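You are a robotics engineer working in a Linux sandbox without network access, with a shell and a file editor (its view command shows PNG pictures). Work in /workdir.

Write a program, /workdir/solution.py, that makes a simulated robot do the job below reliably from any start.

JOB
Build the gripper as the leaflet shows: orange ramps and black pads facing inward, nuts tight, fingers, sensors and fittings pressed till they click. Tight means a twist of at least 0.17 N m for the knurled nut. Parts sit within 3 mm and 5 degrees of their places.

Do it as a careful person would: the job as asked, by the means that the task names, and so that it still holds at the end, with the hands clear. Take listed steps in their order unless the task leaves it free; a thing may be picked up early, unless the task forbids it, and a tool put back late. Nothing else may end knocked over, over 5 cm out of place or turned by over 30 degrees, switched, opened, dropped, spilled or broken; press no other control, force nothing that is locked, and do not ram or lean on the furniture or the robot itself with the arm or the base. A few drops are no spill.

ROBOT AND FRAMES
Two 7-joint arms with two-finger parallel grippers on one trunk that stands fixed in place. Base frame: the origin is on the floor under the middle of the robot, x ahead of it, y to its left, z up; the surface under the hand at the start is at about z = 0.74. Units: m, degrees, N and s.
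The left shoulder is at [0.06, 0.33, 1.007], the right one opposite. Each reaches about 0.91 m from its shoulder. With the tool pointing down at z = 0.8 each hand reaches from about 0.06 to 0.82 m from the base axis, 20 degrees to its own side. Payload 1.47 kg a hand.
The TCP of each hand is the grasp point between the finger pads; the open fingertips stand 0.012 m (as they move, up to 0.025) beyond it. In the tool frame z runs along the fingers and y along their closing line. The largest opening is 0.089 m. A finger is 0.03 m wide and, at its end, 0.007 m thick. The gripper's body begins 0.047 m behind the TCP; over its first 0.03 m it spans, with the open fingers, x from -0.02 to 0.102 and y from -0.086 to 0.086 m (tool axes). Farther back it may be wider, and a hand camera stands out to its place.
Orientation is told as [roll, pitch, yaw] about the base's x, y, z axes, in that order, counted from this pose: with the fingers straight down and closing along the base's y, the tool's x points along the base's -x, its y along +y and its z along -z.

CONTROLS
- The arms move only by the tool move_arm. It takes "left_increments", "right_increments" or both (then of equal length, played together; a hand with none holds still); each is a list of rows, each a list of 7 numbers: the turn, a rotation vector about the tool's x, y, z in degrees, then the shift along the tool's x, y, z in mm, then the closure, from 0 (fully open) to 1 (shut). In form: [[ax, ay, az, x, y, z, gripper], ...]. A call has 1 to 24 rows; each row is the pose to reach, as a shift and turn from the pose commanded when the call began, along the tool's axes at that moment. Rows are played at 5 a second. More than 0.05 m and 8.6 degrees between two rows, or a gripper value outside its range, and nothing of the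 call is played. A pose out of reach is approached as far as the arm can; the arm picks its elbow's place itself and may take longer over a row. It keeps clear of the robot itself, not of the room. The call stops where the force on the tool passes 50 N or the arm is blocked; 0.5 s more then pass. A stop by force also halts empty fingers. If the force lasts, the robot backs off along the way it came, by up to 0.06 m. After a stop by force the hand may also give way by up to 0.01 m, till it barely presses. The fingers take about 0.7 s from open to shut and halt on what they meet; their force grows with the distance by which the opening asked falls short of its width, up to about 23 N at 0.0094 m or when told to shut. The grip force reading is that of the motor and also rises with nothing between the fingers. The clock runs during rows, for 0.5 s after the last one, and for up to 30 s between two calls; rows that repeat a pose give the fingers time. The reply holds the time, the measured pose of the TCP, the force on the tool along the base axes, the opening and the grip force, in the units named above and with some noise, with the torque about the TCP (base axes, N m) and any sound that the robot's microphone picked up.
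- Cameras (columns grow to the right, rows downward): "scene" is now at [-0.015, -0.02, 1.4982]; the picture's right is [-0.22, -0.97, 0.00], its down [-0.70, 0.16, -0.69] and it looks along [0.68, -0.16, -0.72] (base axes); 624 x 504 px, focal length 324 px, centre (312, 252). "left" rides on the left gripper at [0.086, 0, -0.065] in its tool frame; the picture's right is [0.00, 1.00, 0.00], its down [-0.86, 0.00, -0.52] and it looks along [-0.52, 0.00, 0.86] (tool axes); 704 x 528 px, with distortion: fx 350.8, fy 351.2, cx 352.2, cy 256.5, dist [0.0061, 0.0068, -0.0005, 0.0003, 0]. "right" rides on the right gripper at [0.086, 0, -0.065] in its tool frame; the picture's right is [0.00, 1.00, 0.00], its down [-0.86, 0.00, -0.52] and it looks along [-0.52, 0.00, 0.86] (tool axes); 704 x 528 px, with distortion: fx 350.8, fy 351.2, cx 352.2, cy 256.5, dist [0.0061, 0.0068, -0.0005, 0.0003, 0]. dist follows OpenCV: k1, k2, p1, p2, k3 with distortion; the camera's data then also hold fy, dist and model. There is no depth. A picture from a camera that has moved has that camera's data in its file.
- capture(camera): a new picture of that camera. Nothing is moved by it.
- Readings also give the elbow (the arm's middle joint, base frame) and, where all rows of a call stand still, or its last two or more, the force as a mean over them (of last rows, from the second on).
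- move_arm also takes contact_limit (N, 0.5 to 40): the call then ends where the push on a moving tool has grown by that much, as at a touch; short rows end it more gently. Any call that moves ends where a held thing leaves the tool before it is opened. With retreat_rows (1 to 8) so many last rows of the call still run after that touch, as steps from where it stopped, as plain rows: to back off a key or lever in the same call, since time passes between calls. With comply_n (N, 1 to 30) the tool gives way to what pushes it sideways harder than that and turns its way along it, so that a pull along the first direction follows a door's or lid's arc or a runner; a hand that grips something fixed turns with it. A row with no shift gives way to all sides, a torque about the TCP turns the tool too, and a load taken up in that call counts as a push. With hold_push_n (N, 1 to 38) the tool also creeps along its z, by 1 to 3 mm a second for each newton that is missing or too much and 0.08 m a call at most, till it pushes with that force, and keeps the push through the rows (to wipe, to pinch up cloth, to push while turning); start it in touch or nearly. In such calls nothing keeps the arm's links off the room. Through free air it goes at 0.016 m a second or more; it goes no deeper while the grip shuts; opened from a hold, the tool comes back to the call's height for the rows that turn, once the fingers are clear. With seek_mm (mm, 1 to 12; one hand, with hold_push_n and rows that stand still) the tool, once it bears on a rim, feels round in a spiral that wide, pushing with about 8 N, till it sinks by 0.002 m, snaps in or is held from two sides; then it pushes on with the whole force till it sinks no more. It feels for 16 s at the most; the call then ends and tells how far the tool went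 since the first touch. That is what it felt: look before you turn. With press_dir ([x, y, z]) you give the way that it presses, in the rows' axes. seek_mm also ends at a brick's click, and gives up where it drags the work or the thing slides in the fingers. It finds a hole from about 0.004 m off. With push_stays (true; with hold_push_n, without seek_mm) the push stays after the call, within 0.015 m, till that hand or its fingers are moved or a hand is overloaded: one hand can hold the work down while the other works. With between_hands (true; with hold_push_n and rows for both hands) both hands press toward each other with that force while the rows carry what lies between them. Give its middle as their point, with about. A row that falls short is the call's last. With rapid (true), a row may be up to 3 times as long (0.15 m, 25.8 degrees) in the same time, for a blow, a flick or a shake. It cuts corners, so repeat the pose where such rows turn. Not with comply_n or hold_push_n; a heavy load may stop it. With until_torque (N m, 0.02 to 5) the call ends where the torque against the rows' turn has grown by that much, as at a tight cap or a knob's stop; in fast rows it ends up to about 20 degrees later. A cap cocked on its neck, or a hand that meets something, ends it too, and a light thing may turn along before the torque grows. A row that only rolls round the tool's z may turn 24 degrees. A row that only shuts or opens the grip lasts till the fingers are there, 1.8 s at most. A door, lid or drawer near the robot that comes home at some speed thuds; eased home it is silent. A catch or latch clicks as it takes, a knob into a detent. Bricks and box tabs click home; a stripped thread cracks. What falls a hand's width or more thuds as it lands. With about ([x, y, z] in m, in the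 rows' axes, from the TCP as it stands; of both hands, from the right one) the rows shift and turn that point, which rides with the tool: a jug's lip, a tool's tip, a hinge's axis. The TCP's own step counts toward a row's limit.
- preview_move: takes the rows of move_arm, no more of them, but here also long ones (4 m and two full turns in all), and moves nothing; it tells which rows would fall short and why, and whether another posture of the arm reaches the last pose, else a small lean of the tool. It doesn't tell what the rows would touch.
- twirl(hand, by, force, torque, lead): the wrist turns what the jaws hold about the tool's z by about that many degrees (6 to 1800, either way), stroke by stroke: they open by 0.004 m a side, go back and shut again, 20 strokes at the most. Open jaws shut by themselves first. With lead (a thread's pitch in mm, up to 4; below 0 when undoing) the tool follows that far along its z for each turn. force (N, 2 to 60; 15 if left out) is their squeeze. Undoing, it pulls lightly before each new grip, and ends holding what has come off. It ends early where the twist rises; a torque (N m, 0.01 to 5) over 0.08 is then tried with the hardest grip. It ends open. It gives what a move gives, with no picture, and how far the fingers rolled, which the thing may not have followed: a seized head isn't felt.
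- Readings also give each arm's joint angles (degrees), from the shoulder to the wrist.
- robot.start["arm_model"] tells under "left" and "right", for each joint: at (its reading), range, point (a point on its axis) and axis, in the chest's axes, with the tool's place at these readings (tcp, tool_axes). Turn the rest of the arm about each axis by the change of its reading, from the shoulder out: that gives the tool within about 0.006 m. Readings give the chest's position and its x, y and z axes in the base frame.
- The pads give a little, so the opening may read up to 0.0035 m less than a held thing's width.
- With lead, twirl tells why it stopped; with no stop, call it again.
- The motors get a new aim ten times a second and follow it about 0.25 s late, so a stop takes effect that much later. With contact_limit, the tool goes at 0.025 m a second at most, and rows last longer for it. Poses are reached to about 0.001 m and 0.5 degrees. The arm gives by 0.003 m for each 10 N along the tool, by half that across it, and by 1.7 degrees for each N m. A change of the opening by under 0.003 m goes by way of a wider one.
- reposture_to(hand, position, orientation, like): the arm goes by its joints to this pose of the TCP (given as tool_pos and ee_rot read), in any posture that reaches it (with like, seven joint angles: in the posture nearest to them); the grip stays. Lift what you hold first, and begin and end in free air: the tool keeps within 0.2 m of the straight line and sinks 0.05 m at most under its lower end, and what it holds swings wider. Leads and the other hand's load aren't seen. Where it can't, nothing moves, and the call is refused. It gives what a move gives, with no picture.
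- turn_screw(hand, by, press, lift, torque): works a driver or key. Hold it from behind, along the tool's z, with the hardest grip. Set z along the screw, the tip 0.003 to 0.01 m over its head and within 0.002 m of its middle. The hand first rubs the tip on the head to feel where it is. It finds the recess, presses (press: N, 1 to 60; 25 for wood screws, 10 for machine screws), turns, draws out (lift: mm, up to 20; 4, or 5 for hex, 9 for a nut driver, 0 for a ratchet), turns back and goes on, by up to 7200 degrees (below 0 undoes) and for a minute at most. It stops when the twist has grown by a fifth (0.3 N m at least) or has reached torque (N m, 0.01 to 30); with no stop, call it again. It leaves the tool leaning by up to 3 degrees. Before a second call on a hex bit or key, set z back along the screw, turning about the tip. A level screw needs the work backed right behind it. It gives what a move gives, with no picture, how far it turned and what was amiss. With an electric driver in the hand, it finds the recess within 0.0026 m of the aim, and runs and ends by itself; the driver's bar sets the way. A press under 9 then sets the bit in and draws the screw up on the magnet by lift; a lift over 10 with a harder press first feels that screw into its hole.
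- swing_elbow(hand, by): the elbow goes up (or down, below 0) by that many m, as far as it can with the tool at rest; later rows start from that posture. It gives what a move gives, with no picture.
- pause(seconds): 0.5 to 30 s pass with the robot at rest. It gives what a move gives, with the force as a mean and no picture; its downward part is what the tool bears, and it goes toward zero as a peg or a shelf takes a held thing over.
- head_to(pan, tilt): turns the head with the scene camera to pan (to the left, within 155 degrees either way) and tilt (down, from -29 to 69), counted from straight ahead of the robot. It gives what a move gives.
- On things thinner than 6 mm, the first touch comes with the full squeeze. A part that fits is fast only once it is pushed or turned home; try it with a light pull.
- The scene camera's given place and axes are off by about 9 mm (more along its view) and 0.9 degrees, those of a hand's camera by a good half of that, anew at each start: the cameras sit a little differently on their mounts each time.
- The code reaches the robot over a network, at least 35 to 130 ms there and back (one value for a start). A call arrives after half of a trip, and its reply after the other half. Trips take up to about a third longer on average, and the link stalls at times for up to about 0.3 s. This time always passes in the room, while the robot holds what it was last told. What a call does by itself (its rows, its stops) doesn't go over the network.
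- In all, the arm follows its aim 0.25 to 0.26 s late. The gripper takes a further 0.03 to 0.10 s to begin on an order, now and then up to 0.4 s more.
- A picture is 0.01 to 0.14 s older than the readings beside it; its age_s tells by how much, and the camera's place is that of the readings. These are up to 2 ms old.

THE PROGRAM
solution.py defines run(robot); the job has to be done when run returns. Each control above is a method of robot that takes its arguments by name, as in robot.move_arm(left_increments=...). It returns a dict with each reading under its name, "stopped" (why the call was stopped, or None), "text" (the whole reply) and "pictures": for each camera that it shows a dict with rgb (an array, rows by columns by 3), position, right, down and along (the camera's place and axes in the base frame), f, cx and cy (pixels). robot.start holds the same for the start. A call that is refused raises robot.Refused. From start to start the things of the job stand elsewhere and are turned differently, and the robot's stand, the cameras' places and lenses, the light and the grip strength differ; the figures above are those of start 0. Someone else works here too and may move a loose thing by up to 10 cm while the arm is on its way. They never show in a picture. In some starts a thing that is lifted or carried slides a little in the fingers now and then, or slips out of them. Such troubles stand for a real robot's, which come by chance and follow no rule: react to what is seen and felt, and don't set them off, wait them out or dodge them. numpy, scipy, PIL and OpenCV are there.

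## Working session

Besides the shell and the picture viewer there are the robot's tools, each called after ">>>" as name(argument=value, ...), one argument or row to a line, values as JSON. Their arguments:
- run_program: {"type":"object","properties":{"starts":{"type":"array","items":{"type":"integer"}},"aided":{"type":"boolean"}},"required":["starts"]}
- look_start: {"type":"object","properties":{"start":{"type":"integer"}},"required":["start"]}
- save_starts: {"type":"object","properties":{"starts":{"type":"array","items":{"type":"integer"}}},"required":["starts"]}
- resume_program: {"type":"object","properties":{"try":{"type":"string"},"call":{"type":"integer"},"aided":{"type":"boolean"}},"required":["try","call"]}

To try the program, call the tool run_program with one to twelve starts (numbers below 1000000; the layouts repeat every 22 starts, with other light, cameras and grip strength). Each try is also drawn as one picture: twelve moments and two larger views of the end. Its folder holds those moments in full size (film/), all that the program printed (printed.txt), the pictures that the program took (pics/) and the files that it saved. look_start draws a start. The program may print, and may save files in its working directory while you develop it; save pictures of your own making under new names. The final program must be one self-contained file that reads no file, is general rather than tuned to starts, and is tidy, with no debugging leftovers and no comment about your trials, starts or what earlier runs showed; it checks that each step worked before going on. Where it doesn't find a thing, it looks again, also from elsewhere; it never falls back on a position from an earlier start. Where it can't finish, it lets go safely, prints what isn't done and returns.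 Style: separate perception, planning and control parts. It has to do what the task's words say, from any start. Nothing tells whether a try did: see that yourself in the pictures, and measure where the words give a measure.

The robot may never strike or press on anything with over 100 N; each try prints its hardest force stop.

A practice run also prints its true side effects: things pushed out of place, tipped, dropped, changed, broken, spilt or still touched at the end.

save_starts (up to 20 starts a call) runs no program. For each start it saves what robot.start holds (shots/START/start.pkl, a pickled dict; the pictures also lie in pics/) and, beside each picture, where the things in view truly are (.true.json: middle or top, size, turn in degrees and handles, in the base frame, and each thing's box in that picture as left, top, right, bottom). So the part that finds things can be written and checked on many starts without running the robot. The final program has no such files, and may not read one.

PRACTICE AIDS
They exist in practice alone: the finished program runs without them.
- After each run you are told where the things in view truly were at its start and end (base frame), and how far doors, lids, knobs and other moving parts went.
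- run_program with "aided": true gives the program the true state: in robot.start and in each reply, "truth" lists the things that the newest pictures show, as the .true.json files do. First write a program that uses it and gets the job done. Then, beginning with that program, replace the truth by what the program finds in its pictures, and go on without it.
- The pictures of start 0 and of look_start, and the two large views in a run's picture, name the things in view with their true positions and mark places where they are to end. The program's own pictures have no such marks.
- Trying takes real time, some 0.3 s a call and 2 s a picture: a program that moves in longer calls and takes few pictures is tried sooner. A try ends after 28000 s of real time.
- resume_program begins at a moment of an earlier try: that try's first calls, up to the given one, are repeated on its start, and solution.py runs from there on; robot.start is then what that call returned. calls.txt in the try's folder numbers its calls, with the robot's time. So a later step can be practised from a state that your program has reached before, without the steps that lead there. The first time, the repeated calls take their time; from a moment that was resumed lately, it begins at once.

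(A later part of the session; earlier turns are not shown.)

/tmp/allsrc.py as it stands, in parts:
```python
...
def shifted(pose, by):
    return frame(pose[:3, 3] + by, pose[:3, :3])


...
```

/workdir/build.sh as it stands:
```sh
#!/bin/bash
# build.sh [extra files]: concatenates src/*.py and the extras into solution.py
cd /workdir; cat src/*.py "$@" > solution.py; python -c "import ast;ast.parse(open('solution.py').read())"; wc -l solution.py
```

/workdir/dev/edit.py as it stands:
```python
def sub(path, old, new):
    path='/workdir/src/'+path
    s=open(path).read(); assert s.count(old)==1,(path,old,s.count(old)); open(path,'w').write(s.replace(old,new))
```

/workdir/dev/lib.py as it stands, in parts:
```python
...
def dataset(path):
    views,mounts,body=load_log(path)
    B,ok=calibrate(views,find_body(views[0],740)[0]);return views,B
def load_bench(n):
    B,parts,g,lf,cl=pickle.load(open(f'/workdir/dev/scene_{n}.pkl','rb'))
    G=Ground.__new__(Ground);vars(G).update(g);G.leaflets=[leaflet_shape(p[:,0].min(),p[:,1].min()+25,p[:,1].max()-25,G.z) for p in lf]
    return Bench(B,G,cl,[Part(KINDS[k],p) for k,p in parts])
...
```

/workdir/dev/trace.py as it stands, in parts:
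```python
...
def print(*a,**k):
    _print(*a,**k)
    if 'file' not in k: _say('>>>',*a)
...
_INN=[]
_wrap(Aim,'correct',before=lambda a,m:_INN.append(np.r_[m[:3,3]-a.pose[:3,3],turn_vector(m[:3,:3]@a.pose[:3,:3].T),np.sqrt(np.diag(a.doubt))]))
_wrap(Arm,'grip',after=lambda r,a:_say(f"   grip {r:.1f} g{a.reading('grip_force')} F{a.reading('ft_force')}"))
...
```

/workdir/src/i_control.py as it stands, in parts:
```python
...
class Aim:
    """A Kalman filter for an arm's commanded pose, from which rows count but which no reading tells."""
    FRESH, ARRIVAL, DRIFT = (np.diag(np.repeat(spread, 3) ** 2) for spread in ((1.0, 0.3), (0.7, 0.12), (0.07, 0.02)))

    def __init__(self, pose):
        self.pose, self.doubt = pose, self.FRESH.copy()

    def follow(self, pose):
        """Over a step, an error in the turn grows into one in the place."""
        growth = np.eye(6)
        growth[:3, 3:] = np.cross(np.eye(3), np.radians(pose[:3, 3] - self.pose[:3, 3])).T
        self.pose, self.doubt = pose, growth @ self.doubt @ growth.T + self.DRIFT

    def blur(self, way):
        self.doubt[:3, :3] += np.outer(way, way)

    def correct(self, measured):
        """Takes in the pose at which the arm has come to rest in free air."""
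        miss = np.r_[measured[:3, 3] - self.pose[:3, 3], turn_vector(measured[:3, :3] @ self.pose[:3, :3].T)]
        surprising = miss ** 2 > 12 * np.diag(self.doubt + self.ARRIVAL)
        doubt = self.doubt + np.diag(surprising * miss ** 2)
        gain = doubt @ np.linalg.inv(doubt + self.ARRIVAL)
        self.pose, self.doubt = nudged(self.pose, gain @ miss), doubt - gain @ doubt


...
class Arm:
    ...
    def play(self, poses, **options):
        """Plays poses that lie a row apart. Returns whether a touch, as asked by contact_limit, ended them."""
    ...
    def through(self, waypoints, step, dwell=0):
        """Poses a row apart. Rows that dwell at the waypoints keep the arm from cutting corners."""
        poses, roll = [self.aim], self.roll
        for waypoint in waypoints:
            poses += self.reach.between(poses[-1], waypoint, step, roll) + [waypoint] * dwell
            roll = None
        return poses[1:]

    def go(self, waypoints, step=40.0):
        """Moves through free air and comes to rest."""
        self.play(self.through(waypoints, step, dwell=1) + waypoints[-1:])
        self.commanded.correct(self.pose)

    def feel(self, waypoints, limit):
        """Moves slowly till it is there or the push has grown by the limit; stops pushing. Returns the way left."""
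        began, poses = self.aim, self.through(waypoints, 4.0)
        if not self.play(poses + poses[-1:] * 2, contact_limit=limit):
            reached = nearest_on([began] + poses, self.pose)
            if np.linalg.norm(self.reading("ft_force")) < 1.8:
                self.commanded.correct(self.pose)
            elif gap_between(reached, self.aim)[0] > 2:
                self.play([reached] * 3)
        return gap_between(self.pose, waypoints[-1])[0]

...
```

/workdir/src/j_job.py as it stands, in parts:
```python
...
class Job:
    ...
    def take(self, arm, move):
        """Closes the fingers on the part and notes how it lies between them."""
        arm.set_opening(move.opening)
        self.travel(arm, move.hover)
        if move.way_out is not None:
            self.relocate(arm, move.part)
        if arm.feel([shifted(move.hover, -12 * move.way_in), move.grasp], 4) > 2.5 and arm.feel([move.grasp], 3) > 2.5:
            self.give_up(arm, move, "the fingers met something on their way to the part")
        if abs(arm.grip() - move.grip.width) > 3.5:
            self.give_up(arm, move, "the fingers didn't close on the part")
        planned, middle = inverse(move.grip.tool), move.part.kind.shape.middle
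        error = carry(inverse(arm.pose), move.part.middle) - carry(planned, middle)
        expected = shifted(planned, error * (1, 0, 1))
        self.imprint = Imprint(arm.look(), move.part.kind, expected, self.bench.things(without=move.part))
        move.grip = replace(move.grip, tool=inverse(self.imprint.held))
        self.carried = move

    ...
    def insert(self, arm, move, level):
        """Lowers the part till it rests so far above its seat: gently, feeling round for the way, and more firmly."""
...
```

```bash
cd /workdir && cat > /tmp/ed.py <<'E'
import sys;sys.path.insert(0,'/workdir/dev')
from edit import sub
sub('i_control.py','''    FRESH, ARRIVAL, DRIFT = (np.diag(np.repeat(spread, 3) ** 2) for spread in ((1.0, 0.3), (0.7, 0.12), (0.07, 0.02)))
''','''    FRESH, DRIFT, FAST, SLOW = (np.diag(np.repeat(spread, 3) ** 2)
                                for spread in ((1.2, 0.3), (0.07, 0.02), (1.2, 0.13), (0.55, 0.13)))
''')
sub('i_control.py','''    def correct(self, measured):
        """Takes in the pose at which the arm has come to rest in free air."""
''','''    def correct(self, measured, scatter):
        """Takes in the pose at which the arm has come to rest in free air. Fast moves scatter more than slow ones."""
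''')
sub('i_control.py','np.diag(self.doubt + self.ARRIVAL)','np.diag(self.doubt + scatter)')
sub('i_control.py','np.linalg.inv(doubt + self.ARRIVAL)','np.linalg.inv(doubt + scatter)')
sub('i_control.py','''+ waypoints[-1:])
        self.commanded.correct(self.pose)''','''+ waypoints[-1:])
        self.commanded.correct(self.pose, Aim.FAST)''')
sub('i_control.py','''                self.commanded.correct(self.pose)
''','''                self.commanded.correct(self.pose, Aim.SLOW)
''')
sub('i_control.py','''        began, poses = self.aim, self.through(waypoints, 4.0)
        if not self.play(poses + poses[-1:] * 2, contact_limit=limit):''','''        began, poses = self.aim, self.through(waypoints, 4.0)
        if not self.play(poses + poses[-1:] * 2, contact_limit=limit):''')
sub('j_job.py','''        if arm.feel([shifted(move.hover, -12 * move.way_in), move.grasp], 4) > 2.5 and arm.feel([move.grasp], 3) > 2.5:
''','''        arm.feel([shifted(move.hover, -16 * move.way_in)], 4)
        if all(arm.feel([move.grasp], limit) > 2.5 for limit in (4, 3, 3)):
''')
E
python /tmp/ed.py; sed -i 's/before=lambda a,m:_INN/before=lambda a,m,s:_INN/; s/np.sqrt(np.diag(a.doubt))\]/np.sqrt(np.diag(a.doubt)),s[0,0]]/' dev/trace.py; sed -i 's/B,ok=calibrate(views,find_body(views\[0\],740)\[0\])/B=calibrate(views,find_body(views[0],740)[1],740)/' dev/lib.py; ./build.sh; python dev/lint.py; sed -n 140,350p src/h_plan.py
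```

```text
2441 solution.py
unused top ['run']
unused methods ['run']
unused attrs set()
    if kind is BAR:
        pitches, offsets = range(-15, 16, 15), range(-66, 67, 22)
    elif righting:
        pitches, offsets = range(-65, 66, 5), range(-18, 19, 3)
    else:
        pitches, offsets = range(-60, 61, 10), range(-18, 19, 6)
    for pinch in kind.pinches:
        for normal, line in closing_lines(pose, pinch):
            for (landing, cost), pitch in itertools.product(landings(kind, pose, line, righting), pitches):
                along = turn(line, pitch) @ unit(line * line[2] - Z)
                rotation = np.c_[np.cross(line, along), line, along]
                if angle_between(landing[:3, :3] @ pose[:3, :3].T @ along, -Z) < 76:
                    grips += [replace(grip, cost=grip.cost + cost) for offset in offsets
                              for grip in grips_along(kind, pose, pinch, normal, rotation, offset, landing)]
    return sorted(grips, key=lambda grip: grip.cost)


class Planner:
    """Chooses the next move toward filling a seat."""

    def __init__(self, bench, reaches, failures=()):
        self.bench, self.reaches, self.failures = bench, reaches, list(failures)

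    def avoid(self, reach, pose, strikes=1):
        """Notes a tool pose at which something went wrong. Two strikes rule it out."""
        self.failures += [(reach, pose)] * strikes

    def strain(self, reach, pose):
        gaps = [gap_between(pose, failed) for other, failed in self.failures if other is reach]
        strikes = sum(distance < 8 and angle < 25 for distance, angle in gaps)
        return reach.strain(pose) + 4 * strikes if strikes < 2 else np.inf

    def before(self, seat):
        """A planner for the time when this seat is the next."""
        filled = SEATS.index(seat)
        loose = [part for part in self.bench.loose if any(part.kind is other.kind for other in SEATS[filled:])]
        return Planner(replace(self.bench, filled=filled, loose=loose), self.reaches, self.failures)

    def bolder(self, by):
        """A planner that takes the clutter to be so much lower than mapped: pictures only tell how high it may be."""
        return Planner(replace(self.bench, clutter=self.bench.clutter - by * Z), self.reaches, self.failures)

    def next_move(self, seat):
        parts, place = [part for part in self.bench.loose if part.kind is seat.kind], self.bench.body @ seat.pose
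        standing = [part for part in parts if level_gap(part.pose, place) < 4 and part.pose[2, 2] > 0.96]
        return (first(self.finishing(part, seat) for part in standing) or self.rescue(seat)
                or self.fetching(parts, seat) or self.clearing(parts)
                or self.bolder(8).fetching(parts, seat) or self.bolder(40).fetching(parts, seat))

    def finishing(self, part, seat):
        """The best move that takes hold of this part as it stands in the seat; None if something is in the way."""
        space, place = Space.on(self.bench, part), self.bench.body @ seat.pose
        others = Space(space.floor, [other.thing for other in self.bench.loose if other is not part])
        if min(others.gap(part.kind.shape, shifted(place, height * Z)) for height in range(0, 50, 10)) < 1:
            return None
        moves = [Move(reach, part, grip, grip.width + 8, Z, None, grip.cost, place, seat)
                 for reach in self.reaches for grip in fitting_grips(part.kind)]
        return cheapest(replace(move, cost=move.cost + self.arrival_cost(space, move, 0.5)) for move in moves)

    def rescue(self, seat):
        """A move that takes a part from beside the body before the assembly shuts it in; None if none is due."""
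        for part in self.bench.loose:
            last = [other for other in SEATS if other.kind is part.kind][-1]
            if last is not seat and BODY.distance(carry(inverse(self.bench.body), part.middle)) < 60:
                later = self.before(last).difficulty(part)
                if later > 8 and self.difficulty(part) < later + 1:
                    move = first(self.staging(part, last, tolerance) for tolerance in TOLERANCES)
                    if move:
                        return move
        return None

    def difficulty(self, part, righting=False):
        """What it costs to take the part up at all."""
        for rank, tolerance in enumerate(TOLERANCES):
            for pickup in self.carrying_pickups(part, tolerance, righting, 12)[:1]:
                return 6 * rank + pickup.cost
        return np.inf

    def fetching(self, parts, seat):
        """The roomiest move that brings one of these parts to the seat, or else to a better place for that."""
        parts = [part for part in parts if self.finishing(part, seat)]
        for tolerance in TOLERANCES:
            move = (cheapest(filter(None, (self.fitting(part, seat, tolerance) for part in parts)))
                    or first(self.staging(part, seat, tolerance) for part in parts))
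            if move:
                return move
        return None

    def clearing(self, parts):
        """A move that takes away a neighbour of one of these parts."""
        neighbours = [other for other in self.bench.loose if other not in parts and
                      any(other.kind.shape.distance(carry(inverse(other.pose), part.middle)) < 50 for part in parts)]
        return first(self.staging(other, None, tolerance) for tolerance in TOLERANCES for other in neighbours)

    def pickups(self, space, part, grip, tolerance):
        """The moves, as yet without a goal, by which an arm can take the part by this grip."""
        (play, margin), grasp, shape = tolerance, part.pose @ grip.tool, part.kind.shape
        reaches = [reach for reach in self.reaches if space.admits(reach, grasp)]
        wide, tight = hand_shape(round(grip.width + play)), hand_shape(round(grip.width))
        if not reaches or space.headroom(wide, grasp) < 0.5:
            return []
        gap = min(space.gap(hand, grasp, 10) for hand in (wide, tight))
        if gap < margin:
            return []
        touching, wires = space.gap(shape, part.pose), carry(part.pose, shape.wires)
        nearest = space.points[np.linalg.norm(space.points - part.middle, axis=1).argmin()]
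        away, stretches = unit((part.middle - nearest) * (1, 1, 0)), np.linspace(5, HOVER, 9)

        def hand_passes(way):
            return all(space.gap(wide, shifted(grasp, far * way), margin) >= margin for far in stretches)

        def spares_part(way):
            return all(wide.distance(carry(inverse(shifted(grasp, far * way)), wires)).min() > 1 for far in stretches)

        def part_passes(way):
            return all(space.gap(shape, shifted(part.pose, far * way)) >= min(margin, touching - 0.5 + far / 12)
                       for far in stretches)

        ways = unit([Z, -grasp[:3, 2], Z + 0.2 * away, Z + 0.6 * away, 0.3 * Z + away])
        way_in = next((way for way in ways[:4] if spares_part(way) and hand_passes(way)), None)
        way_out = None if way_in is None else next((way for way in ways if part_passes(way) and hand_passes(way)), None)
        if way_out is None:
            return []
        cost = grip.cost + (10 - gap) / 3
        moves = [Move(reach, part, grip, grip.width + play, way_in, way_out, cost + self.strain(reach, grasp))
                 for reach in reaches if all(reach.allows(shifted(grasp, HOVER * way)) for way in (way_in, way_out))]
        return [move for move in moves if np.isfinite(move.cost)]

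    def carrying_pickups(self, part, tolerance, righting, count):
        """So many of the plainest ways to take the part up as it lies, the cheapest first."""
        space = Space.on(self.bench, part)
        height = round(max(space.headroom(*part.thing), 0))
        grips = carrying_grips(part.kind, tuple(part.pose[2, :3].round(2)), height, righting)
        pickups = (move for grip in grips for move in self.pickups(space, part, grip, tolerance))
        return sorted(itertools.islice(pickups, count), key=lambda move: move.cost)

    def arrival_cost(self, space, move, margin):
        """What it costs to set the part at the move's goal and let go; infinite if that can't be done."""
        pose, hand = move.release, hand_shape(round(move.opening))
        if not (space.admits(move.reach, pose) and move.reach.allows(move.arrival)):
            return np.inf
        gap = min(space.gap(hand, shifted(pose, height * Z), 8) for height in (0, 12, 25, 40))
        twirling = move.seat is not None and move.seat.fixing == "screw"
        return np.inf if gap < margin else (8 - gap) / 4 + self.strain(move.reach, pose) * (4 if twirling else 1)

    def fitting(self, part, seat, tolerance):
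        """The best move that takes the part straight to the seat; None if there is none."""
        if not part.upright:
            return None
        space, place, symmetry = Space.on(self.bench, part), self.bench.body @ seat.pose, part.kind.symmetry
        goals = [place @ frame(rotation=turn(Z, yaw)) for yaw in range(0, 360, 360 // symmetry if symmetry else 15)]
        pickups = [move for grip in fitting_grips(part.kind) for move in self.pickups(space, part, grip, tolerance)]
        if not symmetry:
            pickups = [cheapest(move for move in pickups if move.reach is reach) for reach in self.reaches]
        moves = [replace(pickup, goal=goal, seat=seat) for pickup in pickups if pickup for goal in goals]
        for move in moves:
            move.cost += self.arrival_cost(space, move, 0.5) + np.linalg.norm(part.middle - place[:3, 3]) / 200
        return cheapest(moves)

    def free_spots(self, space, part):
        """Roomy places on the table, the handiest first."""
        ground = self.bench.ground
        free = ground.bare & (ground.inset > 15)
        columns, rows = np.clip(np.rint(ground.cells(space.points)), 0, np.array(free.shape[::-1]) - 1).astype(int).T
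        free[rows, columns] = False
        room, spots = inset(free)[::4, ::4] * CELL, ground.grid[::4, ::4]
        farther = np.max([np.linalg.norm(spots - reach.shoulder, axis=-1) for reach in self.reaches], axis=0)
        way = np.linalg.norm(spots - part.middle, axis=-1)
        cost = 3 * np.maximum(60 - room, 0) + 0.5 * np.maximum(farther - 620, 0) + 0.1 * way
        chosen = []
        for spot in spots[room > 24][cost[room > 24].argsort()]:
            if len(chosen) < 40 and all(np.linalg.norm(spot - other) > 25 for other in chosen):
                chosen.append(spot)
        return chosen

    def staging(self, part, seat, tolerance):
        """A move to a free place on the table from which the part can go on to the seat; None if there is none."""
        aims = (False,) if part.upright else (True, False)
        return first(self.to_table(pickup, seat) for righting in aims
                     for pickup in self.carrying_pickups(part, tolerance, righting, 60)[:12:2])

    def to_table(self, pickup, seat):
        """The same pickup, with a free place on the table as its goal; None if there is none."""
        part, space = pickup.part, Space.on(self.bench, pickup.part)
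        for spot in self.free_spots(space, part):
            goals = [frame(spot, turn(Z, yaw)) @ pickup.grip.landing for yaw in range(0, 360, 20)]
            moves = [replace(pickup, goal=goal, seat=None) for goal in goals if self.has_room(space, part.kind, goal)]
            moves = sorted(((self.arrival_cost(space, move, 5), move) for move in moves), key=lambda entry: entry[0])
            count = 8 if part.kind.symmetry or pickup.grip.landing[2, 2] < 0.8 else 1
            moves = [(cost + self.onward_cost(move, seat), move) for cost, move in moves[:count] if cost < np.inf]
            cost, move = min(moves, key=lambda entry: entry[0], default=(np.inf, None))
            if cost < np.inf:
                return move
        return None

    def has_room(self, space, kind, pose):
        ground, points = self.bench.ground, carry(pose, kind.shape.wires)
        bare = ground.holds(points, 20) & sample(ground.bare, ground.cells(points))
        return bare.all() and space.gap(kind.shape, pose) >= 12

    def onward_cost(self, move, seat):
        """What it costs to fit the part, or else to right it, from where this move leaves it."""
        if seat is None:
            return 0.0
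        staged = Part(move.part.kind, settled(move.part.kind, move.goal, self.bench.ground.z))
        bench = replace(self.bench, loose=[staged if part is move.part else part for part in self.bench.loose])
        planner = Planner(bench, self.reaches, self.failures).before(seat)
        if not staged.upright:
            return planner.difficulty(staged, righting=True)
        fitting = planner.fitting(staged, seat, TOLERANCES[0])
        return fitting.cost if fitting else np.inf
```

```bash
cd /workdir && ./build.sh dev/trace.py
```

```text
2511 solution.py
```

>>> run_program(
  starts=[221,224,226,230,231,232,233,234],
  aided=true,
)

```text
start 221: the program ran to its end; ended at 1133 s after 417 calls; force stops 0; side effects: none; picture: runs/038_start221/film.png
truly, at the start (base frame, m): brass piston middle [0.616, 0.082, 0.752], turned 30.0 degrees; guide bar middle [0.523, -0.011, 0.757], turned -90.0 degrees; sliding jaw middle [0.754, 0.125, 0.758], turned -105.0 degrees; spacer bush middle [0.554, 0.182, 0.748], turned -11.0 degrees; sliding jaw middle [0.562, -0.157, 0.758], turned -142.0 degrees; spacer bush middle [0.71, 0.139, 0.748], turned -170.0 degrees; gripper finger middle [0.818, -0.01, 0.766], turned 168.0 degrees; knurled nut middle [0.65, 0.242, 0.748], turned -133.0 degrees; jaw sensor middle [0.505, 0.103, 0.754], turned -64.0 degrees; blue air fitting middle [0.504, 0.146, 0.753], turned -148.0 degrees; gripper finger middle [0.674, -0.139, 0.766], turned -87.0 degrees; knurled nut middle [0.832, -0.186, 0.748], turned -30.0 degrees; jaw sensor middle [0.587, -0.012, 0.754], turned -36.0 degrees; red air fitting middle [0.584, 0.032, 0.753], turned -178.0 degrees; yellow fuse plug middle [0.6, -0.36, 0.753],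 turned -90.0 degrees; brown fuse plug middle [0.535, -0.42, 0.753], turned -90.0 degrees
truly, at the end (base frame, m): brass piston middle [0.68, 0.01, 0.804], turned 45.0 degrees; guide bar middle [0.68, 0.01, 0.811], turned -90.0 degrees; sliding jaw middle [0.68, -0.02, 0.81], turned -90.0 degrees; gripper finger middle [0.68, 0.04, 0.841], turned 90.0 degrees; knurled nut middle [0.68, 0.086, 0.822], turned -179.0 degrees; jaw sensor middle [0.64, 0.066, 0.798], turned -90.0 degrees; blue air fitting middle [0.64, 0.029, 0.797], turned -88.0 degrees; gripper finger middle [0.68, -0.022, 0.841], turned -90.0 degrees; knurled nut middle [0.68, -0.066, 0.822], turned -48.0 degrees; jaw sensor middle [0.64, -0.046, 0.798], turned -90.0 degrees; red air fitting middle [0.64, -0.009, 0.797], turned 122.0 degrees; retaining bar middle [0.535, -0.61, 0.761], turned -90.0 degrees; brown fuse plug middle [0.535, -0.42, 0.753], turned -90.0 degrees; red fuse plug middle [0.6, -0.42, 0.753], turned -90.0 degrees; yellow fuse plug middle [0.6, -0.36, 0.753], turned -90.0 degrees; orange relay middle [0.67, -0.42, 0.76], turned -90.0 degrees
The gripper is built.
real 1383 cpu 81

start 224: the program ran to its end; ended at 1169 s after 446 calls; force stops 0; side effects: none; picture: runs/038_start224/film.png
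truly, at the start (base frame, m): brass piston middle [0.572, 0.096, 0.752], turned -179.0 degrees; guide bar middle [0.484, -0.081, 0.757], turned -92.0 degrees; sliding jaw middle [0.566, -0.152, 0.758], turned -114.0 degrees; spacer bush middle [0.678, 0.098, 0.748], turned 149.0 degrees; sliding jaw middle [0.762, -0.052, 0.758], turned -43.0 degrees; spacer bush middle [0.571, -0.288, 0.748], turned 154.0 degrees; gripper finger middle [0.558, 0.192, 0.766], turned 90.0 degrees; knurled nut middle [0.757, 0.152, 0.748], turned 48.0 degrees; jaw sensor middle [0.71, 0.004, 0.754], turned 114.0 degrees; blue air fitting middle [0.648, -0.164, 0.753], turned 88.0 degrees; gripper finger middle [0.773, -0.26, 0.766], turned 122.0 degrees; knurled nut middle [0.496, -0.282, 0.748], turned 37.0 degrees; jaw sensor middle [0.532, -0.055, 0.754], turned 25.0 degrees; red air fitting middle [0.589, -0.197, 0.753], turned 125.0 degrees; yellow fuse plug middle [0.55, -0.41, 0.753], turned -90.0 degrees; blue relay middle [0.62, -0.41, 0.76], turned -90.0 degrees
truly, at the end (base frame, m): brass piston middle [0.63, -0.041, 0.804], turned 151.0 degrees; guide bar middle [0.63, -0.04, 0.811], turned -90.0 degrees; sliding jaw middle [0.63, -0.069, 0.81], turned -90.0 degrees; gripper finger middle [0.63, -0.009, 0.841], turned 90.0 degrees; knurled nut middle [0.63, -0.116, 0.822], turned -90.0 degrees; jaw sensor middle [0.59, 0.016, 0.798], turned 90.0 degrees; blue air fitting middle [0.59, -0.021, 0.797], turned 163.0 degrees; gripper finger middle [0.63, -0.071, 0.841], turned -90.0 degrees; knurled nut middle [0.63, 0.036, 0.822], turned 41.0 degrees; jaw sensor middle [0.59, -0.096, 0.798], turned -90.0 degrees; red air fitting middle [0.59, -0.059, 0.797], turned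 95.0 degrees; brown fuse plug middle [0.485, -0.47, 0.753], turned -90.0 degrees; retaining bar middle [0.485, -0.66, 0.761], turned -90.0 degrees; red fuse plug middle [0.55, -0.47, 0.753], turned -90.0 degrees; yellow fuse plug middle [0.55, -0.41, 0.753], turned -90.0 degrees; orange relay middle [0.62, -0.47, 0.76], turned -90.0 degrees
right jaw: the fingers didn't close on the part
The gripper is built.
real 1382 cpu 82

start 226: the program ran to its end; ended at 1300 s after 486 calls; force stops 0; side effects: none; picture: runs/038_start226/film.png
truly, at the start (base frame, m): brass piston middle [0.69, 0.201, 0.752], turned -153.0 degrees; guide bar middle [0.48, 0.01, 0.757], turned -90.0 degrees; sliding jaw middle [0.535, 0.136, 0.758], turned 131.0 degrees; spacer bush middle [0.649, -0.165, 0.748], turned 107.0 degrees; sliding jaw middle [0.553, -0.247, 0.758], turned 39.0 degrees; spacer bush middle [0.715, -0.039, 0.748], turned 179.0 degrees; gripper finger middle [0.529, 0.045, 0.766], turned 107.0 degrees; knurled nut middle [0.596, 0.116, 0.748], turned 31.0 degrees; jaw sensor middle [0.717, 0.121, 0.754], turned 20.0 degrees; blue air fitting middle [0.67, -0.113, 0.753], turned -167.0 degrees; gripper finger middle [0.589, -0.099, 0.766], turned 108.0 degrees; knurled nut middle [0.777, -0.291, 0.748], turned -64.0 degrees; jaw sensor middle [0.637, 0.186, 0.754], turned -103.0 degrees; red air fitting middle [0.684, -0.171, 0.753], turned 86.0 degrees
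truly, at the end (base frame, m): guide bar middle [0.631, 0.01, 0.811], turned -90.0 degrees; gripper finger middle [0.63, -0.021, 0.841], turned -90.0 degrees; knurled nut middle [0.63, 0.086, 0.822], turned 50.0 degrees; gripper finger middle [0.63, 0.04, 0.841], turned 90.0 degrees; knurled nut middle [0.63, -0.066, 0.822], turned 4.0 degrees; retaining bar middle [0.485, -0.61, 0.761], turned -90.0 degrees; brown fuse plug middle [0.485, -0.42, 0.753], turned -90.0 degrees; red fuse plug middle [0.55, -0.42, 0.753], turned -90.0 degrees; orange relay middle [0.62, -0.42, 0.76], turned -90.0 degrees; yellow fuse plug middle [0.55, -0.36, 0.753], turned -90.0 degrees; blue relay middle [0.62, -0.36, 0.76], turned -90.0 degrees; orange relay middle [0.695, -0.42, 0.76], turned -90.0 degrees; battery cover middle [0.685, 0.7, 0.749], turned -90.0 degrees; green encoder battery middle [0.73, 0.54, 0.752], turned -90.0 degrees; blue relay middle [0.695, -0.36, 0.76], turned -90.0 degrees; brass thumb nut middle [0.815, 0.5, 0.748], turned -90.0 degrees
left bush: the right hand was held up: stopped in row 11 (right hand): the held thing left the tool; the commanded pose is now the measured one
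left nut: the left hand was held up: stopped in row 12 (left hand): the held thing left the tool; the commanded pose is now the measured one
The gripper is built.
real 1658 cpu 126

start 230: the program ran to its end; ended at 993 s after 362 calls; force stops 0; side effects: none; picture: runs/038_start230/film.png
truly, at the start (base frame, m): brass piston middle [0.666, 0.023, 0.752], turned 25.0 degrees; guide bar middle [0.473, -0.068, 0.757], turned -86.0 degrees; sliding jaw middle [0.76, -0.108, 0.758], turned 145.0 degrees; spacer bush middle [0.695, -0.19, 0.748], turned -175.0 degrees; sliding jaw middle [0.535, -0.039, 0.758], turned -13.0 degrees; spacer bush middle [0.561, 0.105, 0.748], turned 123.0 degrees; gripper finger middle [0.541, -0.132, 0.766], turned -52.0 degrees; knurled nut middle [0.554, 0.048, 0.748], turned 179.0 degrees; jaw sensor middle [0.763, -0.014, 0.754], turned -27.0 degrees; blue air fitting middle [0.524, 0.131, 0.753], turned 173.0 degrees; gripper finger middle [0.711, -0.231, 0.766], turned -166.0 degrees; knurled nut middle [0.746, -0.175, 0.748], turned -116.0 degrees; jaw sensor middle [0.634, 0.131, 0.754], turned 128.0 degrees; red air fitting middle [0.719, -0.351, 0.753], turned 146.0 degrees; yellow fuse plug middle [0.55, -0.46, 0.753], turned -90.0 degrees; blue relay middle [0.62, -0.46, 0.76], turned -90.0 degrees
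truly, at the end (base frame, m): guide bar middle [0.63, -0.09, 0.811], turned -90.0 degrees; gripper finger middle [0.63, -0.121, 0.841], turned -90.0 degrees; knurled nut middle [0.63, -0.014, 0.822], turned 133.0 degrees; jaw sensor middle [0.59, -0.146, 0.798], turned -90.0 degrees; blue air fitting middle [0.59, -0.071, 0.797], turned 98.0 degrees; gripper finger middle [0.63, -0.059, 0.841], turned 90.0 degrees; knurled nut middle [0.63, -0.166, 0.822], turned -125.0 degrees; jaw sensor middle [0.59, -0.034, 0.798], turned 90.0 degrees; red air fitting middle [0.59, -0.109, 0.797], turned 131.0 degrees; brown fuse plug middle [0.485, -0.52, 0.753], turned -90.0 degrees; red fuse plug middle [0.55, -0.52, 0.753], turned -90.0 degrees; yellow fuse plug middle [0.55, -0.46, 0.753], turned -90.0 degrees; retaining bar middle [0.485, -0.71, 0.761], turned -90.0 degrees; orange relay middle [0.62, -0.52, 0.76], turned -90.0 degrees; blue relay middle [0.62, -0.46, 0.76], turned -90.0 degrees; orange relay middle [0.695, -0.52, 0.76], turned -90.0 degrees
The gripper is built.
real 1177 cpu 62

start 231: the program ran to its end; ended at 1091 s after 382 calls; force stops 0; side effects: none; picture: runs/038_start231/film.png
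truly, at the start (base frame, m): brass piston middle [0.487, 0.244, 0.752], turned -100.0 degrees; guide bar middle [0.48, 0.01, 0.757], turned -90.0 degrees; sliding jaw middle [0.7, -0.022, 0.758], turned -151.0 degrees; spacer bush middle [0.552, -0.177, 0.748], turned 53.0 degrees; sliding jaw middle [0.63, -0.15, 0.758], turned 55.0 degrees; spacer bush middle [0.736, -0.065, 0.748], turned -142.0 degrees; gripper finger middle [0.562, 0.191, 0.766], turned 113.0 degrees; knurled nut middle [0.61, 0.127, 0.748], turned -45.0 degrees; jaw sensor middle [0.71, 0.16, 0.754], turned -47.0 degrees; blue air fitting middle [0.622, 0.246, 0.753], turned 126.0 degrees; gripper finger middle [0.542, -0.076, 0.766], turned 68.0 degrees; knurled nut middle [0.649, -0.094, 0.748], turned -65.0 degrees; jaw sensor middle [0.702, 0.057, 0.754], turned 169.0 degrees; red air fitting middle [0.476, -0.155, 0.753], turned -173.0 degrees; green encoder battery middle [0.73, 0.54, 0.752], turned -90.0 degrees
truly, at the end (base frame, m): guide bar middle [0.63, 0.009, 0.811], turned -90.0 degrees; gripper finger middle [0.63, -0.021, 0.841], turned -90.0 degrees; knurled nut middle [0.63, 0.086, 0.822], turned 153.0 degrees; gripper finger middle [0.63, 0.04, 0.841], turned 90.0 degrees; knurled nut middle [0.63, -0.066, 0.822], turned -132.0 degrees; retaining bar middle [0.485, -0.61, 0.761], turned -90.0 degrees; brown fuse plug middle [0.485, -0.42, 0.753], turned -90.0 degrees; red fuse plug middle [0.55, -0.42, 0.753], turned -90.0 degrees; orange relay middle [0.62, -0.42, 0.76], turned -90.0 degrees; yellow fuse plug middle [0.55, -0.36, 0.753], turned -90.0 degrees; blue relay middle [0.62, -0.36, 0.76], turned -90.0 degrees; orange relay middle [0.695, -0.42, 0.76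], turned -90.0 degrees; battery cover middle [0.685, 0.7, 0.749], turned -90.0 degrees; green encoder battery middle [0.73, 0.54, 0.752], turned -90.0 degrees; blue relay middle [0.695, -0.36, 0.76], turned -90.0 degrees; brass thumb nut middle [0.815, 0.56, 0.748], turned -90.0 degrees
The gripper is built.
real 1271 cpu 88

start 232: the program ran to its end; ended at 1278 s after 480 calls; force stops 0; side effects: none; picture: runs/038_start232/film.png
truly, at the start (base frame, m): brass piston middle [0.633, -0.063, 0.752], turned 0.0 degrees; guide bar middle [0.478, 0.044, 0.757], turned -88.0 degrees; sliding jaw middle [0.522, -0.105, 0.758], turned -24.0 degrees; spacer bush middle [0.708, 0.272, 0.748], turned -139.0 degrees; sliding jaw middle [0.485, 0.185, 0.758], turned 55.0 degrees; spacer bush middle [0.67, 0.181, 0.748], turned 109.0 degrees; gripper finger middle [0.621, 0.199, 0.766], turned 10.0 degrees; knurled nut middle [0.431, 0.2, 0.748], turned -172.0 degrees; jaw sensor middle [0.556, 0.086, 0.754], turned -111.0 degrees; blue air fitting middle [0.772, 0.118, 0.753], turned 107.0 degrees; gripper finger middle [0.724, 0.18, 0.766], turned -90.0 degrees; knurled nut middle [0.715, 0.067, 0.748], turned 128.0 degrees; jaw sensor middle [0.734, -0.046, 0.754], turned 90.0 degrees; red air fitting middle [0.576, -0.065, 0.753], turned 119.0 degrees; yellow fuse plug middle [0.55, -0.31, 0.753], turned -90.0 degrees
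truly, at the end (base frame, m): guide bar middle [0.63, 0.059, 0.811], turned -90.0 degrees; gripper finger middle [0.63, 0.028, 0.841], turned -90.0 degrees; knurled nut middle [0.63, -0.016, 0.822], turned 138.0 degrees; jaw sensor middle [0.59, 0.004, 0.798], turned -91.0 degrees; blue air fitting middle [0.59, 0.079, 0.797], turned 136.0 degrees; gripper finger middle [0.63, 0.09, 0.841], turned 90.0 degrees; knurled nut middle [0.63, 0.136, 0.822], turned 91.0 degrees; jaw sensor middle [0.59, 0.116, 0.798], turned -90.0 degrees; red air fitting middle [0.59, 0.041, 0.797], turned -151.0 degrees; retaining bar middle [0.485, -0.56, 0.761], turned -90.0 degrees; brown fuse plug middle [0.485, -0.37, 0.753], turned -90.0 degrees; red fuse plug middle [0.55, -0.37, 0.753], turned -90.0 degrees; orange relay middle [0.62, -0.37, 0.76], turned -90.0 degrees; yellow fuse plug middle [0.55, -0.31, 0.753], turned -90.0 degrees; green encoder battery middle [0.73, 0.59, 0.752], turned -90.0 degrees; blue relay middle [0.62, -0.31, 0.76], turned -90.0 degrees
right bush: the fingers didn't close on the part
guide bar: the left hand was held up: stopped in row 7 (left hand): the held thing left the tool; the commanded pose is now the measured one
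The gripper is built.
real 1599 cpu 117

start 233: the program ran to its end; ended at 1185 s after 399 calls; force stops 0; side effects: none; picture: runs/038_start233/film.png
truly, at the start (base frame, m): brass piston middle [0.759, -0.017, 0.752], turned 91.0 degrees; guide bar middle [0.475, -0.058, 0.757], turned -91.0 degrees; sliding jaw middle [0.548, -0.075, 0.758], turned -129.0 degrees; spacer bush middle [0.716, 0.136, 0.748], turned -77.0 degrees; sliding jaw middle [0.704, -0.014, 0.758], turned 171.0 degrees; spacer bush middle [0.593, 0.061, 0.748], turned -72.0 degrees; gripper finger middle [0.653, 0.081, 0.766], turned -105.0 degrees; knurled nut middle [0.543, 0.031, 0.748], turned -148.0 degrees; jaw sensor middle [0.55, 0.177, 0.754], turned 30.0 degrees; blue air fitting middle [0.437, 0.074, 0.753], turned -39.0 degrees; gripper finger middle [0.555, -0.13, 0.766], turned 142.0 degrees; knurled nut middle [0.668, -0.119, 0.748], turned -60.0 degrees; jaw sensor middle [0.638, -0.337, 0.754], turned -176.0 degrees; red air fitting middle [0.532, -0.253, 0.753], turned 156.0 degrees; yellow fuse plug middle [0.55, -0.41, 0.753], turned -90.0 degrees; brown fuse plug middle [0.485, -0.47, 0.753], turned -90.0 degrees
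truly, at the end (base frame, m): guide bar middle [0.63, -0.04, 0.811], turned -90.0 degrees; gripper finger middle [0.63, -0.01, 0.841], turned 90.0 degrees; knurled nut middle [0.63, 0.036, 0.822], turned -27.0 degrees; jaw sensor middle [0.59, 0.016, 0.798], turned 90.0 degrees; blue air fitting middle [0.59, -0.021, 0.797], turned -114.0 degrees; gripper finger middle [0.63, -0.071, 0.841], turned -90.0 degrees; knurled nut middle [0.63, -0.116, 0.822], turned 48.0 degrees; jaw sensor middle [0.59, -0.096, 0.798], turned 90.0 degrees; red air fitting middle [0.59, -0.059, 0.797], turned 125.0 degrees; retaining bar middle [0.485, -0.66, 0.761], turned -90.0 degrees; brown fuse plug middle [0.485, -0.47, 0.753], turned -90.0 degrees; red fuse plug middle [0.55, -0.47, 0.753], turned -90.0 degrees; yellow fuse plug middle [0.55, -0.41, 0.753], turned -90.0 degrees; orange relay middle [0.62, -0.47, 0.76], turned -90.0 degrees; blue relay middle [0.62, -0.41, 0.76], turned -90.0 degrees; orange relay middle [0.695, -0.47, 0.76], turned -90.0 degrees
The gripper is built.
real 1456 cpu 118

start 234: the program ran to its end; ended at 1412 s after 519 calls; force stops 0; side effects: none; picture: runs/038_start234/film.png
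truly, at the start (base frame, m): brass piston middle [0.718, -0.124, 0.752], turned 82.0 degrees; guide bar middle [0.504, -0.013, 0.751], turned -90.0 degrees; sliding jaw middle [0.741, 0.164, 0.758], turned -73.0 degrees; spacer bush middle [0.684, -0.183, 0.748], turned -113.0 degrees; sliding jaw middle [0.669, 0.122, 0.758], turned 154.0 degrees; spacer bush middle [0.598, -0.046, 0.748], turned -39.0 degrees; gripper finger middle [0.61, 0.237, 0.766], turned -151.0 degrees; knurled nut middle [0.658, 0.272, 0.748], turned 59.0 degrees; jaw sensor middle [0.739, 0.106, 0.754], turned 15.0 degrees; blue air fitting middle [0.831, 0.06, 0.753], turned 125.0 degrees; gripper finger middle [0.606, -0.141, 0.766], turned -86.0 degrees; knurled nut middle [0.545, -0.222, 0.748], turned -42.0 degrees; jaw sensor middle [0.768, 0.071, 0.754], turned 97.0 degrees; red air fitting middle [0.575, 0.031, 0.753], turned -54.0 degrees
truly, at the end (base frame, m): brass piston middle [0.68, 0.01, 0.804], turned 52.0 degrees; guide bar middle [0.68, 0.009, 0.811], turned 90.0 degrees; sliding jaw middle [0.68, -0.02, 0.81], turned -90.0 degrees; gripper finger middle [0.68, 0.041, 0.841], turned 90.0 degrees; knurled nut middle [0.68, 0.086, 0.822], turned -6.0 degrees; jaw sensor middle [0.64, -0.046, 0.798], turned -90.0 degrees; blue air fitting middle [0.64, 0.029, 0.797], turned 110.0 degrees; gripper finger middle [0.68, -0.022, 0.841], turned -90.0 degrees; knurled nut middle [0.68, -0.066, 0.822], turned -43.0 degrees; jaw sensor middle [0.64, 0.066, 0.798], turned 90.0 degrees; red air fitting middle [0.64, -0.009, 0.797], turned -115.0 degrees; retaining bar middle [0.535, -0.61, 0.761], turned -90.0 degrees; brown fuse plug middle [0.535, -0.42, 0.753], turned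 -90.0 degrees; red fuse plug middle [0.6, -0.42, 0.753], turned -90.0 degrees; yellow fuse plug middle [0.6, -0.36, 0.753], turned -90.0 degrees; orange relay middle [0.67, -0.42, 0.76], turned -90.0 degrees
guide bar: the left hand was held up: stopped in row 4 (left hand): the held thing left the tool; the commanded pose is now the measured one
The gripper is built.
real 1757 cpu 144
```

```bash
cd /workdir; python - <<'E'
import numpy as np,glob
np.set_printoptions(precision=2,suppress=True,linewidth=200)
for f in sorted(glob.glob('runs/038_*/inn.npy')):
    a=np.load(f);t=open(f.replace('inn.npy','trace.txt')).read()
    s=a[a[:,-1]<1];g=a[a[:,-1]>1]
    print(f[5:17],'slow',len(s),s[:,:3].std(0),np.linalg.norm(s[:,:3],axis=1).max().round(1),'fast',len(g),g[:,:3].std(0),'seeks',t.count("seek_mm"),'avoid',t.count(' avoid '),'maps',t.count('MAP'),'moves',t.count('MOVE'))
E
grep -h "seek_mm" runs/038_*/trace.txt | cut -c1-150 | head -30
```

```text
038_start221 slow 75 [0.9  0.8  0.78] 2.7 fast 114 [1.37 1.22 1.21] seeks 4 avoid 0 maps 1 moves 20
038_start224 slow 73 [0.67 0.77 0.8 ] 2.8 fast 126 [1.31 1.27 1.6 ] seeks 6 avoid 1 maps 2 moves 19
038_start226 slow 78 [0.89 0.78 0.83] 2.8 fast 152 [1.26 1.38 1.38] seeks 2 avoid 0 maps 3 moves 21
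038_start230 slow 65 [0.56 0.54 0.68] 2.0 fast 96 [1.03 1.08 0.91] seeks 4 avoid 0 maps 1 moves 17
038_start231 slow 67 [0.73 0.78 0.87] 2.6 fast 105 [1.55 1.28 1.75] seeks 3 avoid 0 maps 1 moves 18
038_start232 slow 74 [0.42 0.36 0.43] 1.5 fast 145 [0.62 0.61 0.73] seeks 5 avoid 1 maps 3 moves 20
038_start233 slow 67 [0.63 0.65 0.67] 2.3 fast 111 [1.05 0.85 1.05] seeks 5 avoid 0 maps 1 moves 18
038_start234 slow 80 [0.81 0.81 0.86] 3.9 fast 157 [1.54 1.34 1.4 ] seeks 5 avoid 0 maps 3 moves 22
 287.0      l move_arm {'seek_mm': 3} rel.goal [-0.06  0.   -0.2 ] F[ 0.3 -0.7 -0.2] w15.5 g27.2 stopped in row 4 (left hand): it sank and bears again
 358.0      r move_arm {'seek_mm': 3} rel.goal [ 0.28 -0.29 -0.2 ] F[ 0.5 -0.1  0.1] w15.7 g27.9 stopped in row 4 (right hand): it sank and bears agai
 435.6      l move_arm {'seek_mm': 3} rel.goal [-0.07  0.03  5.31] F[-1.3 -0.1  0.8] w23.0 g27.8 stopped in row 4 (left hand): it sank and bears again
1019.4      r move_arm {'seek_mm': 3} rel.goal [-0.66 -0.19  0.2 ] F[0.7 0.3 0.4] w14.2 g27.9 stopped in row 4 (right hand): it sank and bears again, 
 137.3      r move_arm {'seek_mm': 3} rel.goal [-1.25 -1.95 -0.6 ] F[-0.5  0.3  1.1] w21.9 g27.7 stopped in row 4 (right hand): it sank and bears agai
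 394.3      r move_arm {'seek_mm': 3} rel.goal [-0.06 -1.25 -0.1 ] F[ 0.2 -1.2  0.6] w14.9 g28.2 stopped in row 4 (right hand): it sank and bears agai
 427.7      r move_arm {'seek_mm': 3} rel.goal [ 0.24 -1.15 -0.06] F[0.1 0.3 0.4] w36.1 g28.3 stopped in row 4 (right hand): it sank and bears again, 
 703.0      r move_arm {'seek_mm': 3} rel.goal [-0.16 -0.34  5.7 ] F[-0.2 -0.9  0.7] w23.0 g27.6 stopped in row 4 (right hand): it sank and bears agai
 991.5      r move_arm {'seek_mm': 3} rel.goal [-0.9  -0.05 -0.3 ] F[-1.  -0.1  0.6] w14.0 g27.9 stopped in row 4 (right hand): it sank and bears agai
1051.9      r move_arm {'seek_mm': 3} rel.goal [-0.78 -0.35 -0.3 ] F[0.6 0.9 0.4] w13.8 g28.2 stopped in row 4 (right hand): it sank and bears again, 
1113.6      l move_arm {'seek_mm': 3} rel.goal [-0.89  0.04  0.1 ] F[ 1.3 -0.7  0.4] w14.2 g25.1 stopped in row 4 (left hand): it sank and bears again
1146.1      l move_arm {'seek_mm': 2} rel.goal [-0.6   0.14 -0.1 ] F[ 0.3 -0.4  0.1] w14.0 g24.7 stopped in row 4 (left hand): it sank and bears again
 265.0      r move_arm {'seek_mm': 3} rel.goal [ 0.41 -0.04 -0.1 ] F[-0.2  0.3  0. ] w15.1 g27.5 stopped in row 4 (right hand): it sank and bears agai
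 332.6      r move_arm {'seek_mm': 3} rel.goal [ 0.09  0.92 -0.34] F[ 0.6 -0.2  0.1] w36.3 g28.3 stopped in row 4 (right hand): it sank and bears agai
 771.6      r move_arm {'seek_mm': 3} rel.goal [ 0.07  0.02 -0.1 ] F[-0.6  0.6  0.2] w16.1 g28.4 stopped in row 4 (right hand): it sank and bears agai
 810.3      l move_arm {'seek_mm': 3} rel.goal [-0.61  0.02  0.1 ] F[ 0.6  0.9 -0.6] w13.8 g28.2 stopped in row 4 (left hand): it sank and bears again
 312.5      r move_arm {'seek_mm': 3} rel.goal [-0.39  0.02  0.  ] F[ 0.1 -0.6  1. ] w16.0 g28.0 stopped in row 4 (right hand): it sank and bears agai
 396.3      l move_arm {'seek_mm': 3} rel.goal [-0.16  0.15  5.6 ] F[0.1 0.3 0.1] w24.7 g28.2 stopped in row 4 (left hand): it sank and bears again, o
 646.0      r move_arm {'seek_mm': 3} rel.goal [0.12 0.18 5.9 ] F[ 0.1 -1.3  1.4] w23.1 g27.4 stopped in row 4 (right hand): it sank and bears again, 
 225.0      l move_arm {'seek_mm': 3} rel.goal [-0.68 -0.24 -0.3 ] F[-0.6  0.7  1.2] w16.0 g27.9 stopped in row 4 (left hand): it sank and bears again
 366.2      l move_arm {'seek_mm': 3} rel.goal [-0.69 -0.04 -0.1 ] F[0.2 0.5 1.2] w15.7 g27.7 stopped in row 4 (left hand): it sank and bears again, o
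 542.0      l move_arm {'seek_mm': 3} rel.goal [-0.12  0.12  5.9 ] F[0.1 0.  0.3] w23.3 g28.2 stopped in row 4 (left hand): it sank and bears again, o
1095.3      l move_arm {'seek_mm': 3} rel.goal [-1.08 -0.01 -0.25] F[ 0.  -0.4  0.4] w13.9 g28.2 stopped in row 4 (left hand): it sank and bears again
1172.4      l move_arm {'seek_mm': 3} rel.goal [-0.69 -0.01  0.6 ] F[-0.8  0.2  0. ] w14.0 g27.5 stopped in row 4 (left hand): it sank and bears again
 182.0      r move_arm {'seek_mm': 3} rel.goal [-0.24  0.32 -0.4 ] F[-0.6  0.5  0.7] w21.8 g28.4 stopped in row 4 (right hand): it sank and bears agai
 363.3      l move_arm {'seek_mm': 3} rel.goal [ 0.46 -0.15 -0.2 ] F[0.3 0.9 0.3] w15.3 g27.5 stopped in row 4 (left hand): it sank and bears again, o
 416.5      r move_arm {'seek_mm': 3} rel.goal [-0.84 -1.47 -0.4 ] F[ 0.4  0.3 -0.1] w15.2 g28.0 stopped in row 4 (right hand): it sank and bears agai
1015.0      l move_arm {'seek_mm': 3} rel.goal [-0.62 -0.1  -0.1 ] F[-0.4  0.6  0.9] w13.9 g28.4 stopped in row 4 (left hand): it sank and bears again
1057.4      r move_arm {'seek_mm': 3} rel.goal [-0.93 -0.1  -0.1 ] F[0.3 0.1 0.8] w14.1 g28.3 stopped in row 4 (right hand): it sank and bears again, 
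 136.0      r move_arm {'seek_mm': 3} rel.goal [ 0.85  0.16 -0.  ] F[-1.4 -0.9  1.1] w21.8 g22.6 stopped in row 4 (right hand): it sank and bears agai
```

View /workdir/runs/038_start226/film.png

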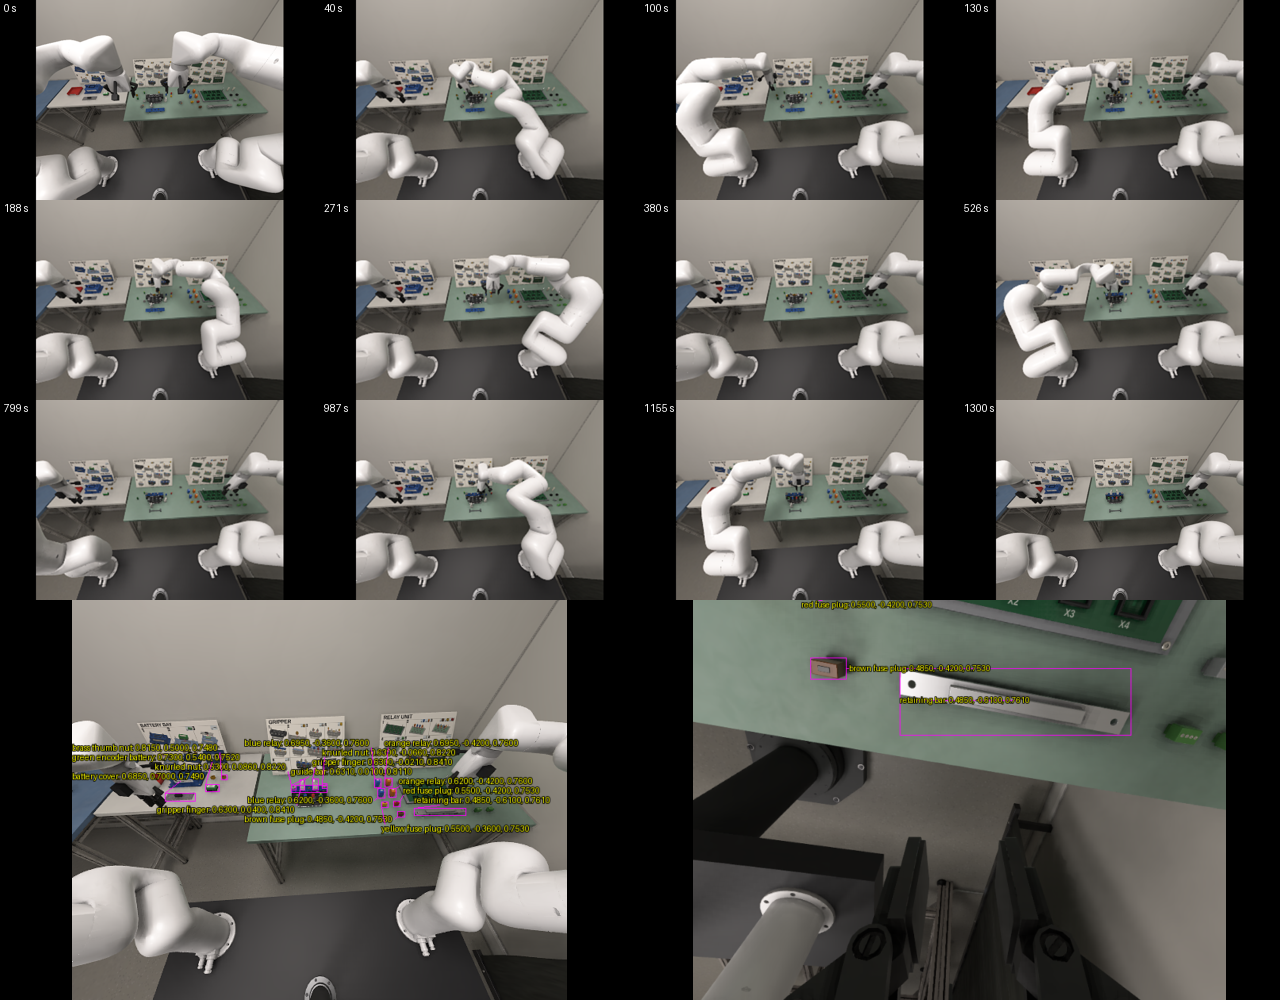

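```bash
cd /workdir && ./build.sh && cp -r src /tmp/src_039 && grep -n "truth\|open(" solution.py | head
```

```text
2441 solution.py
```

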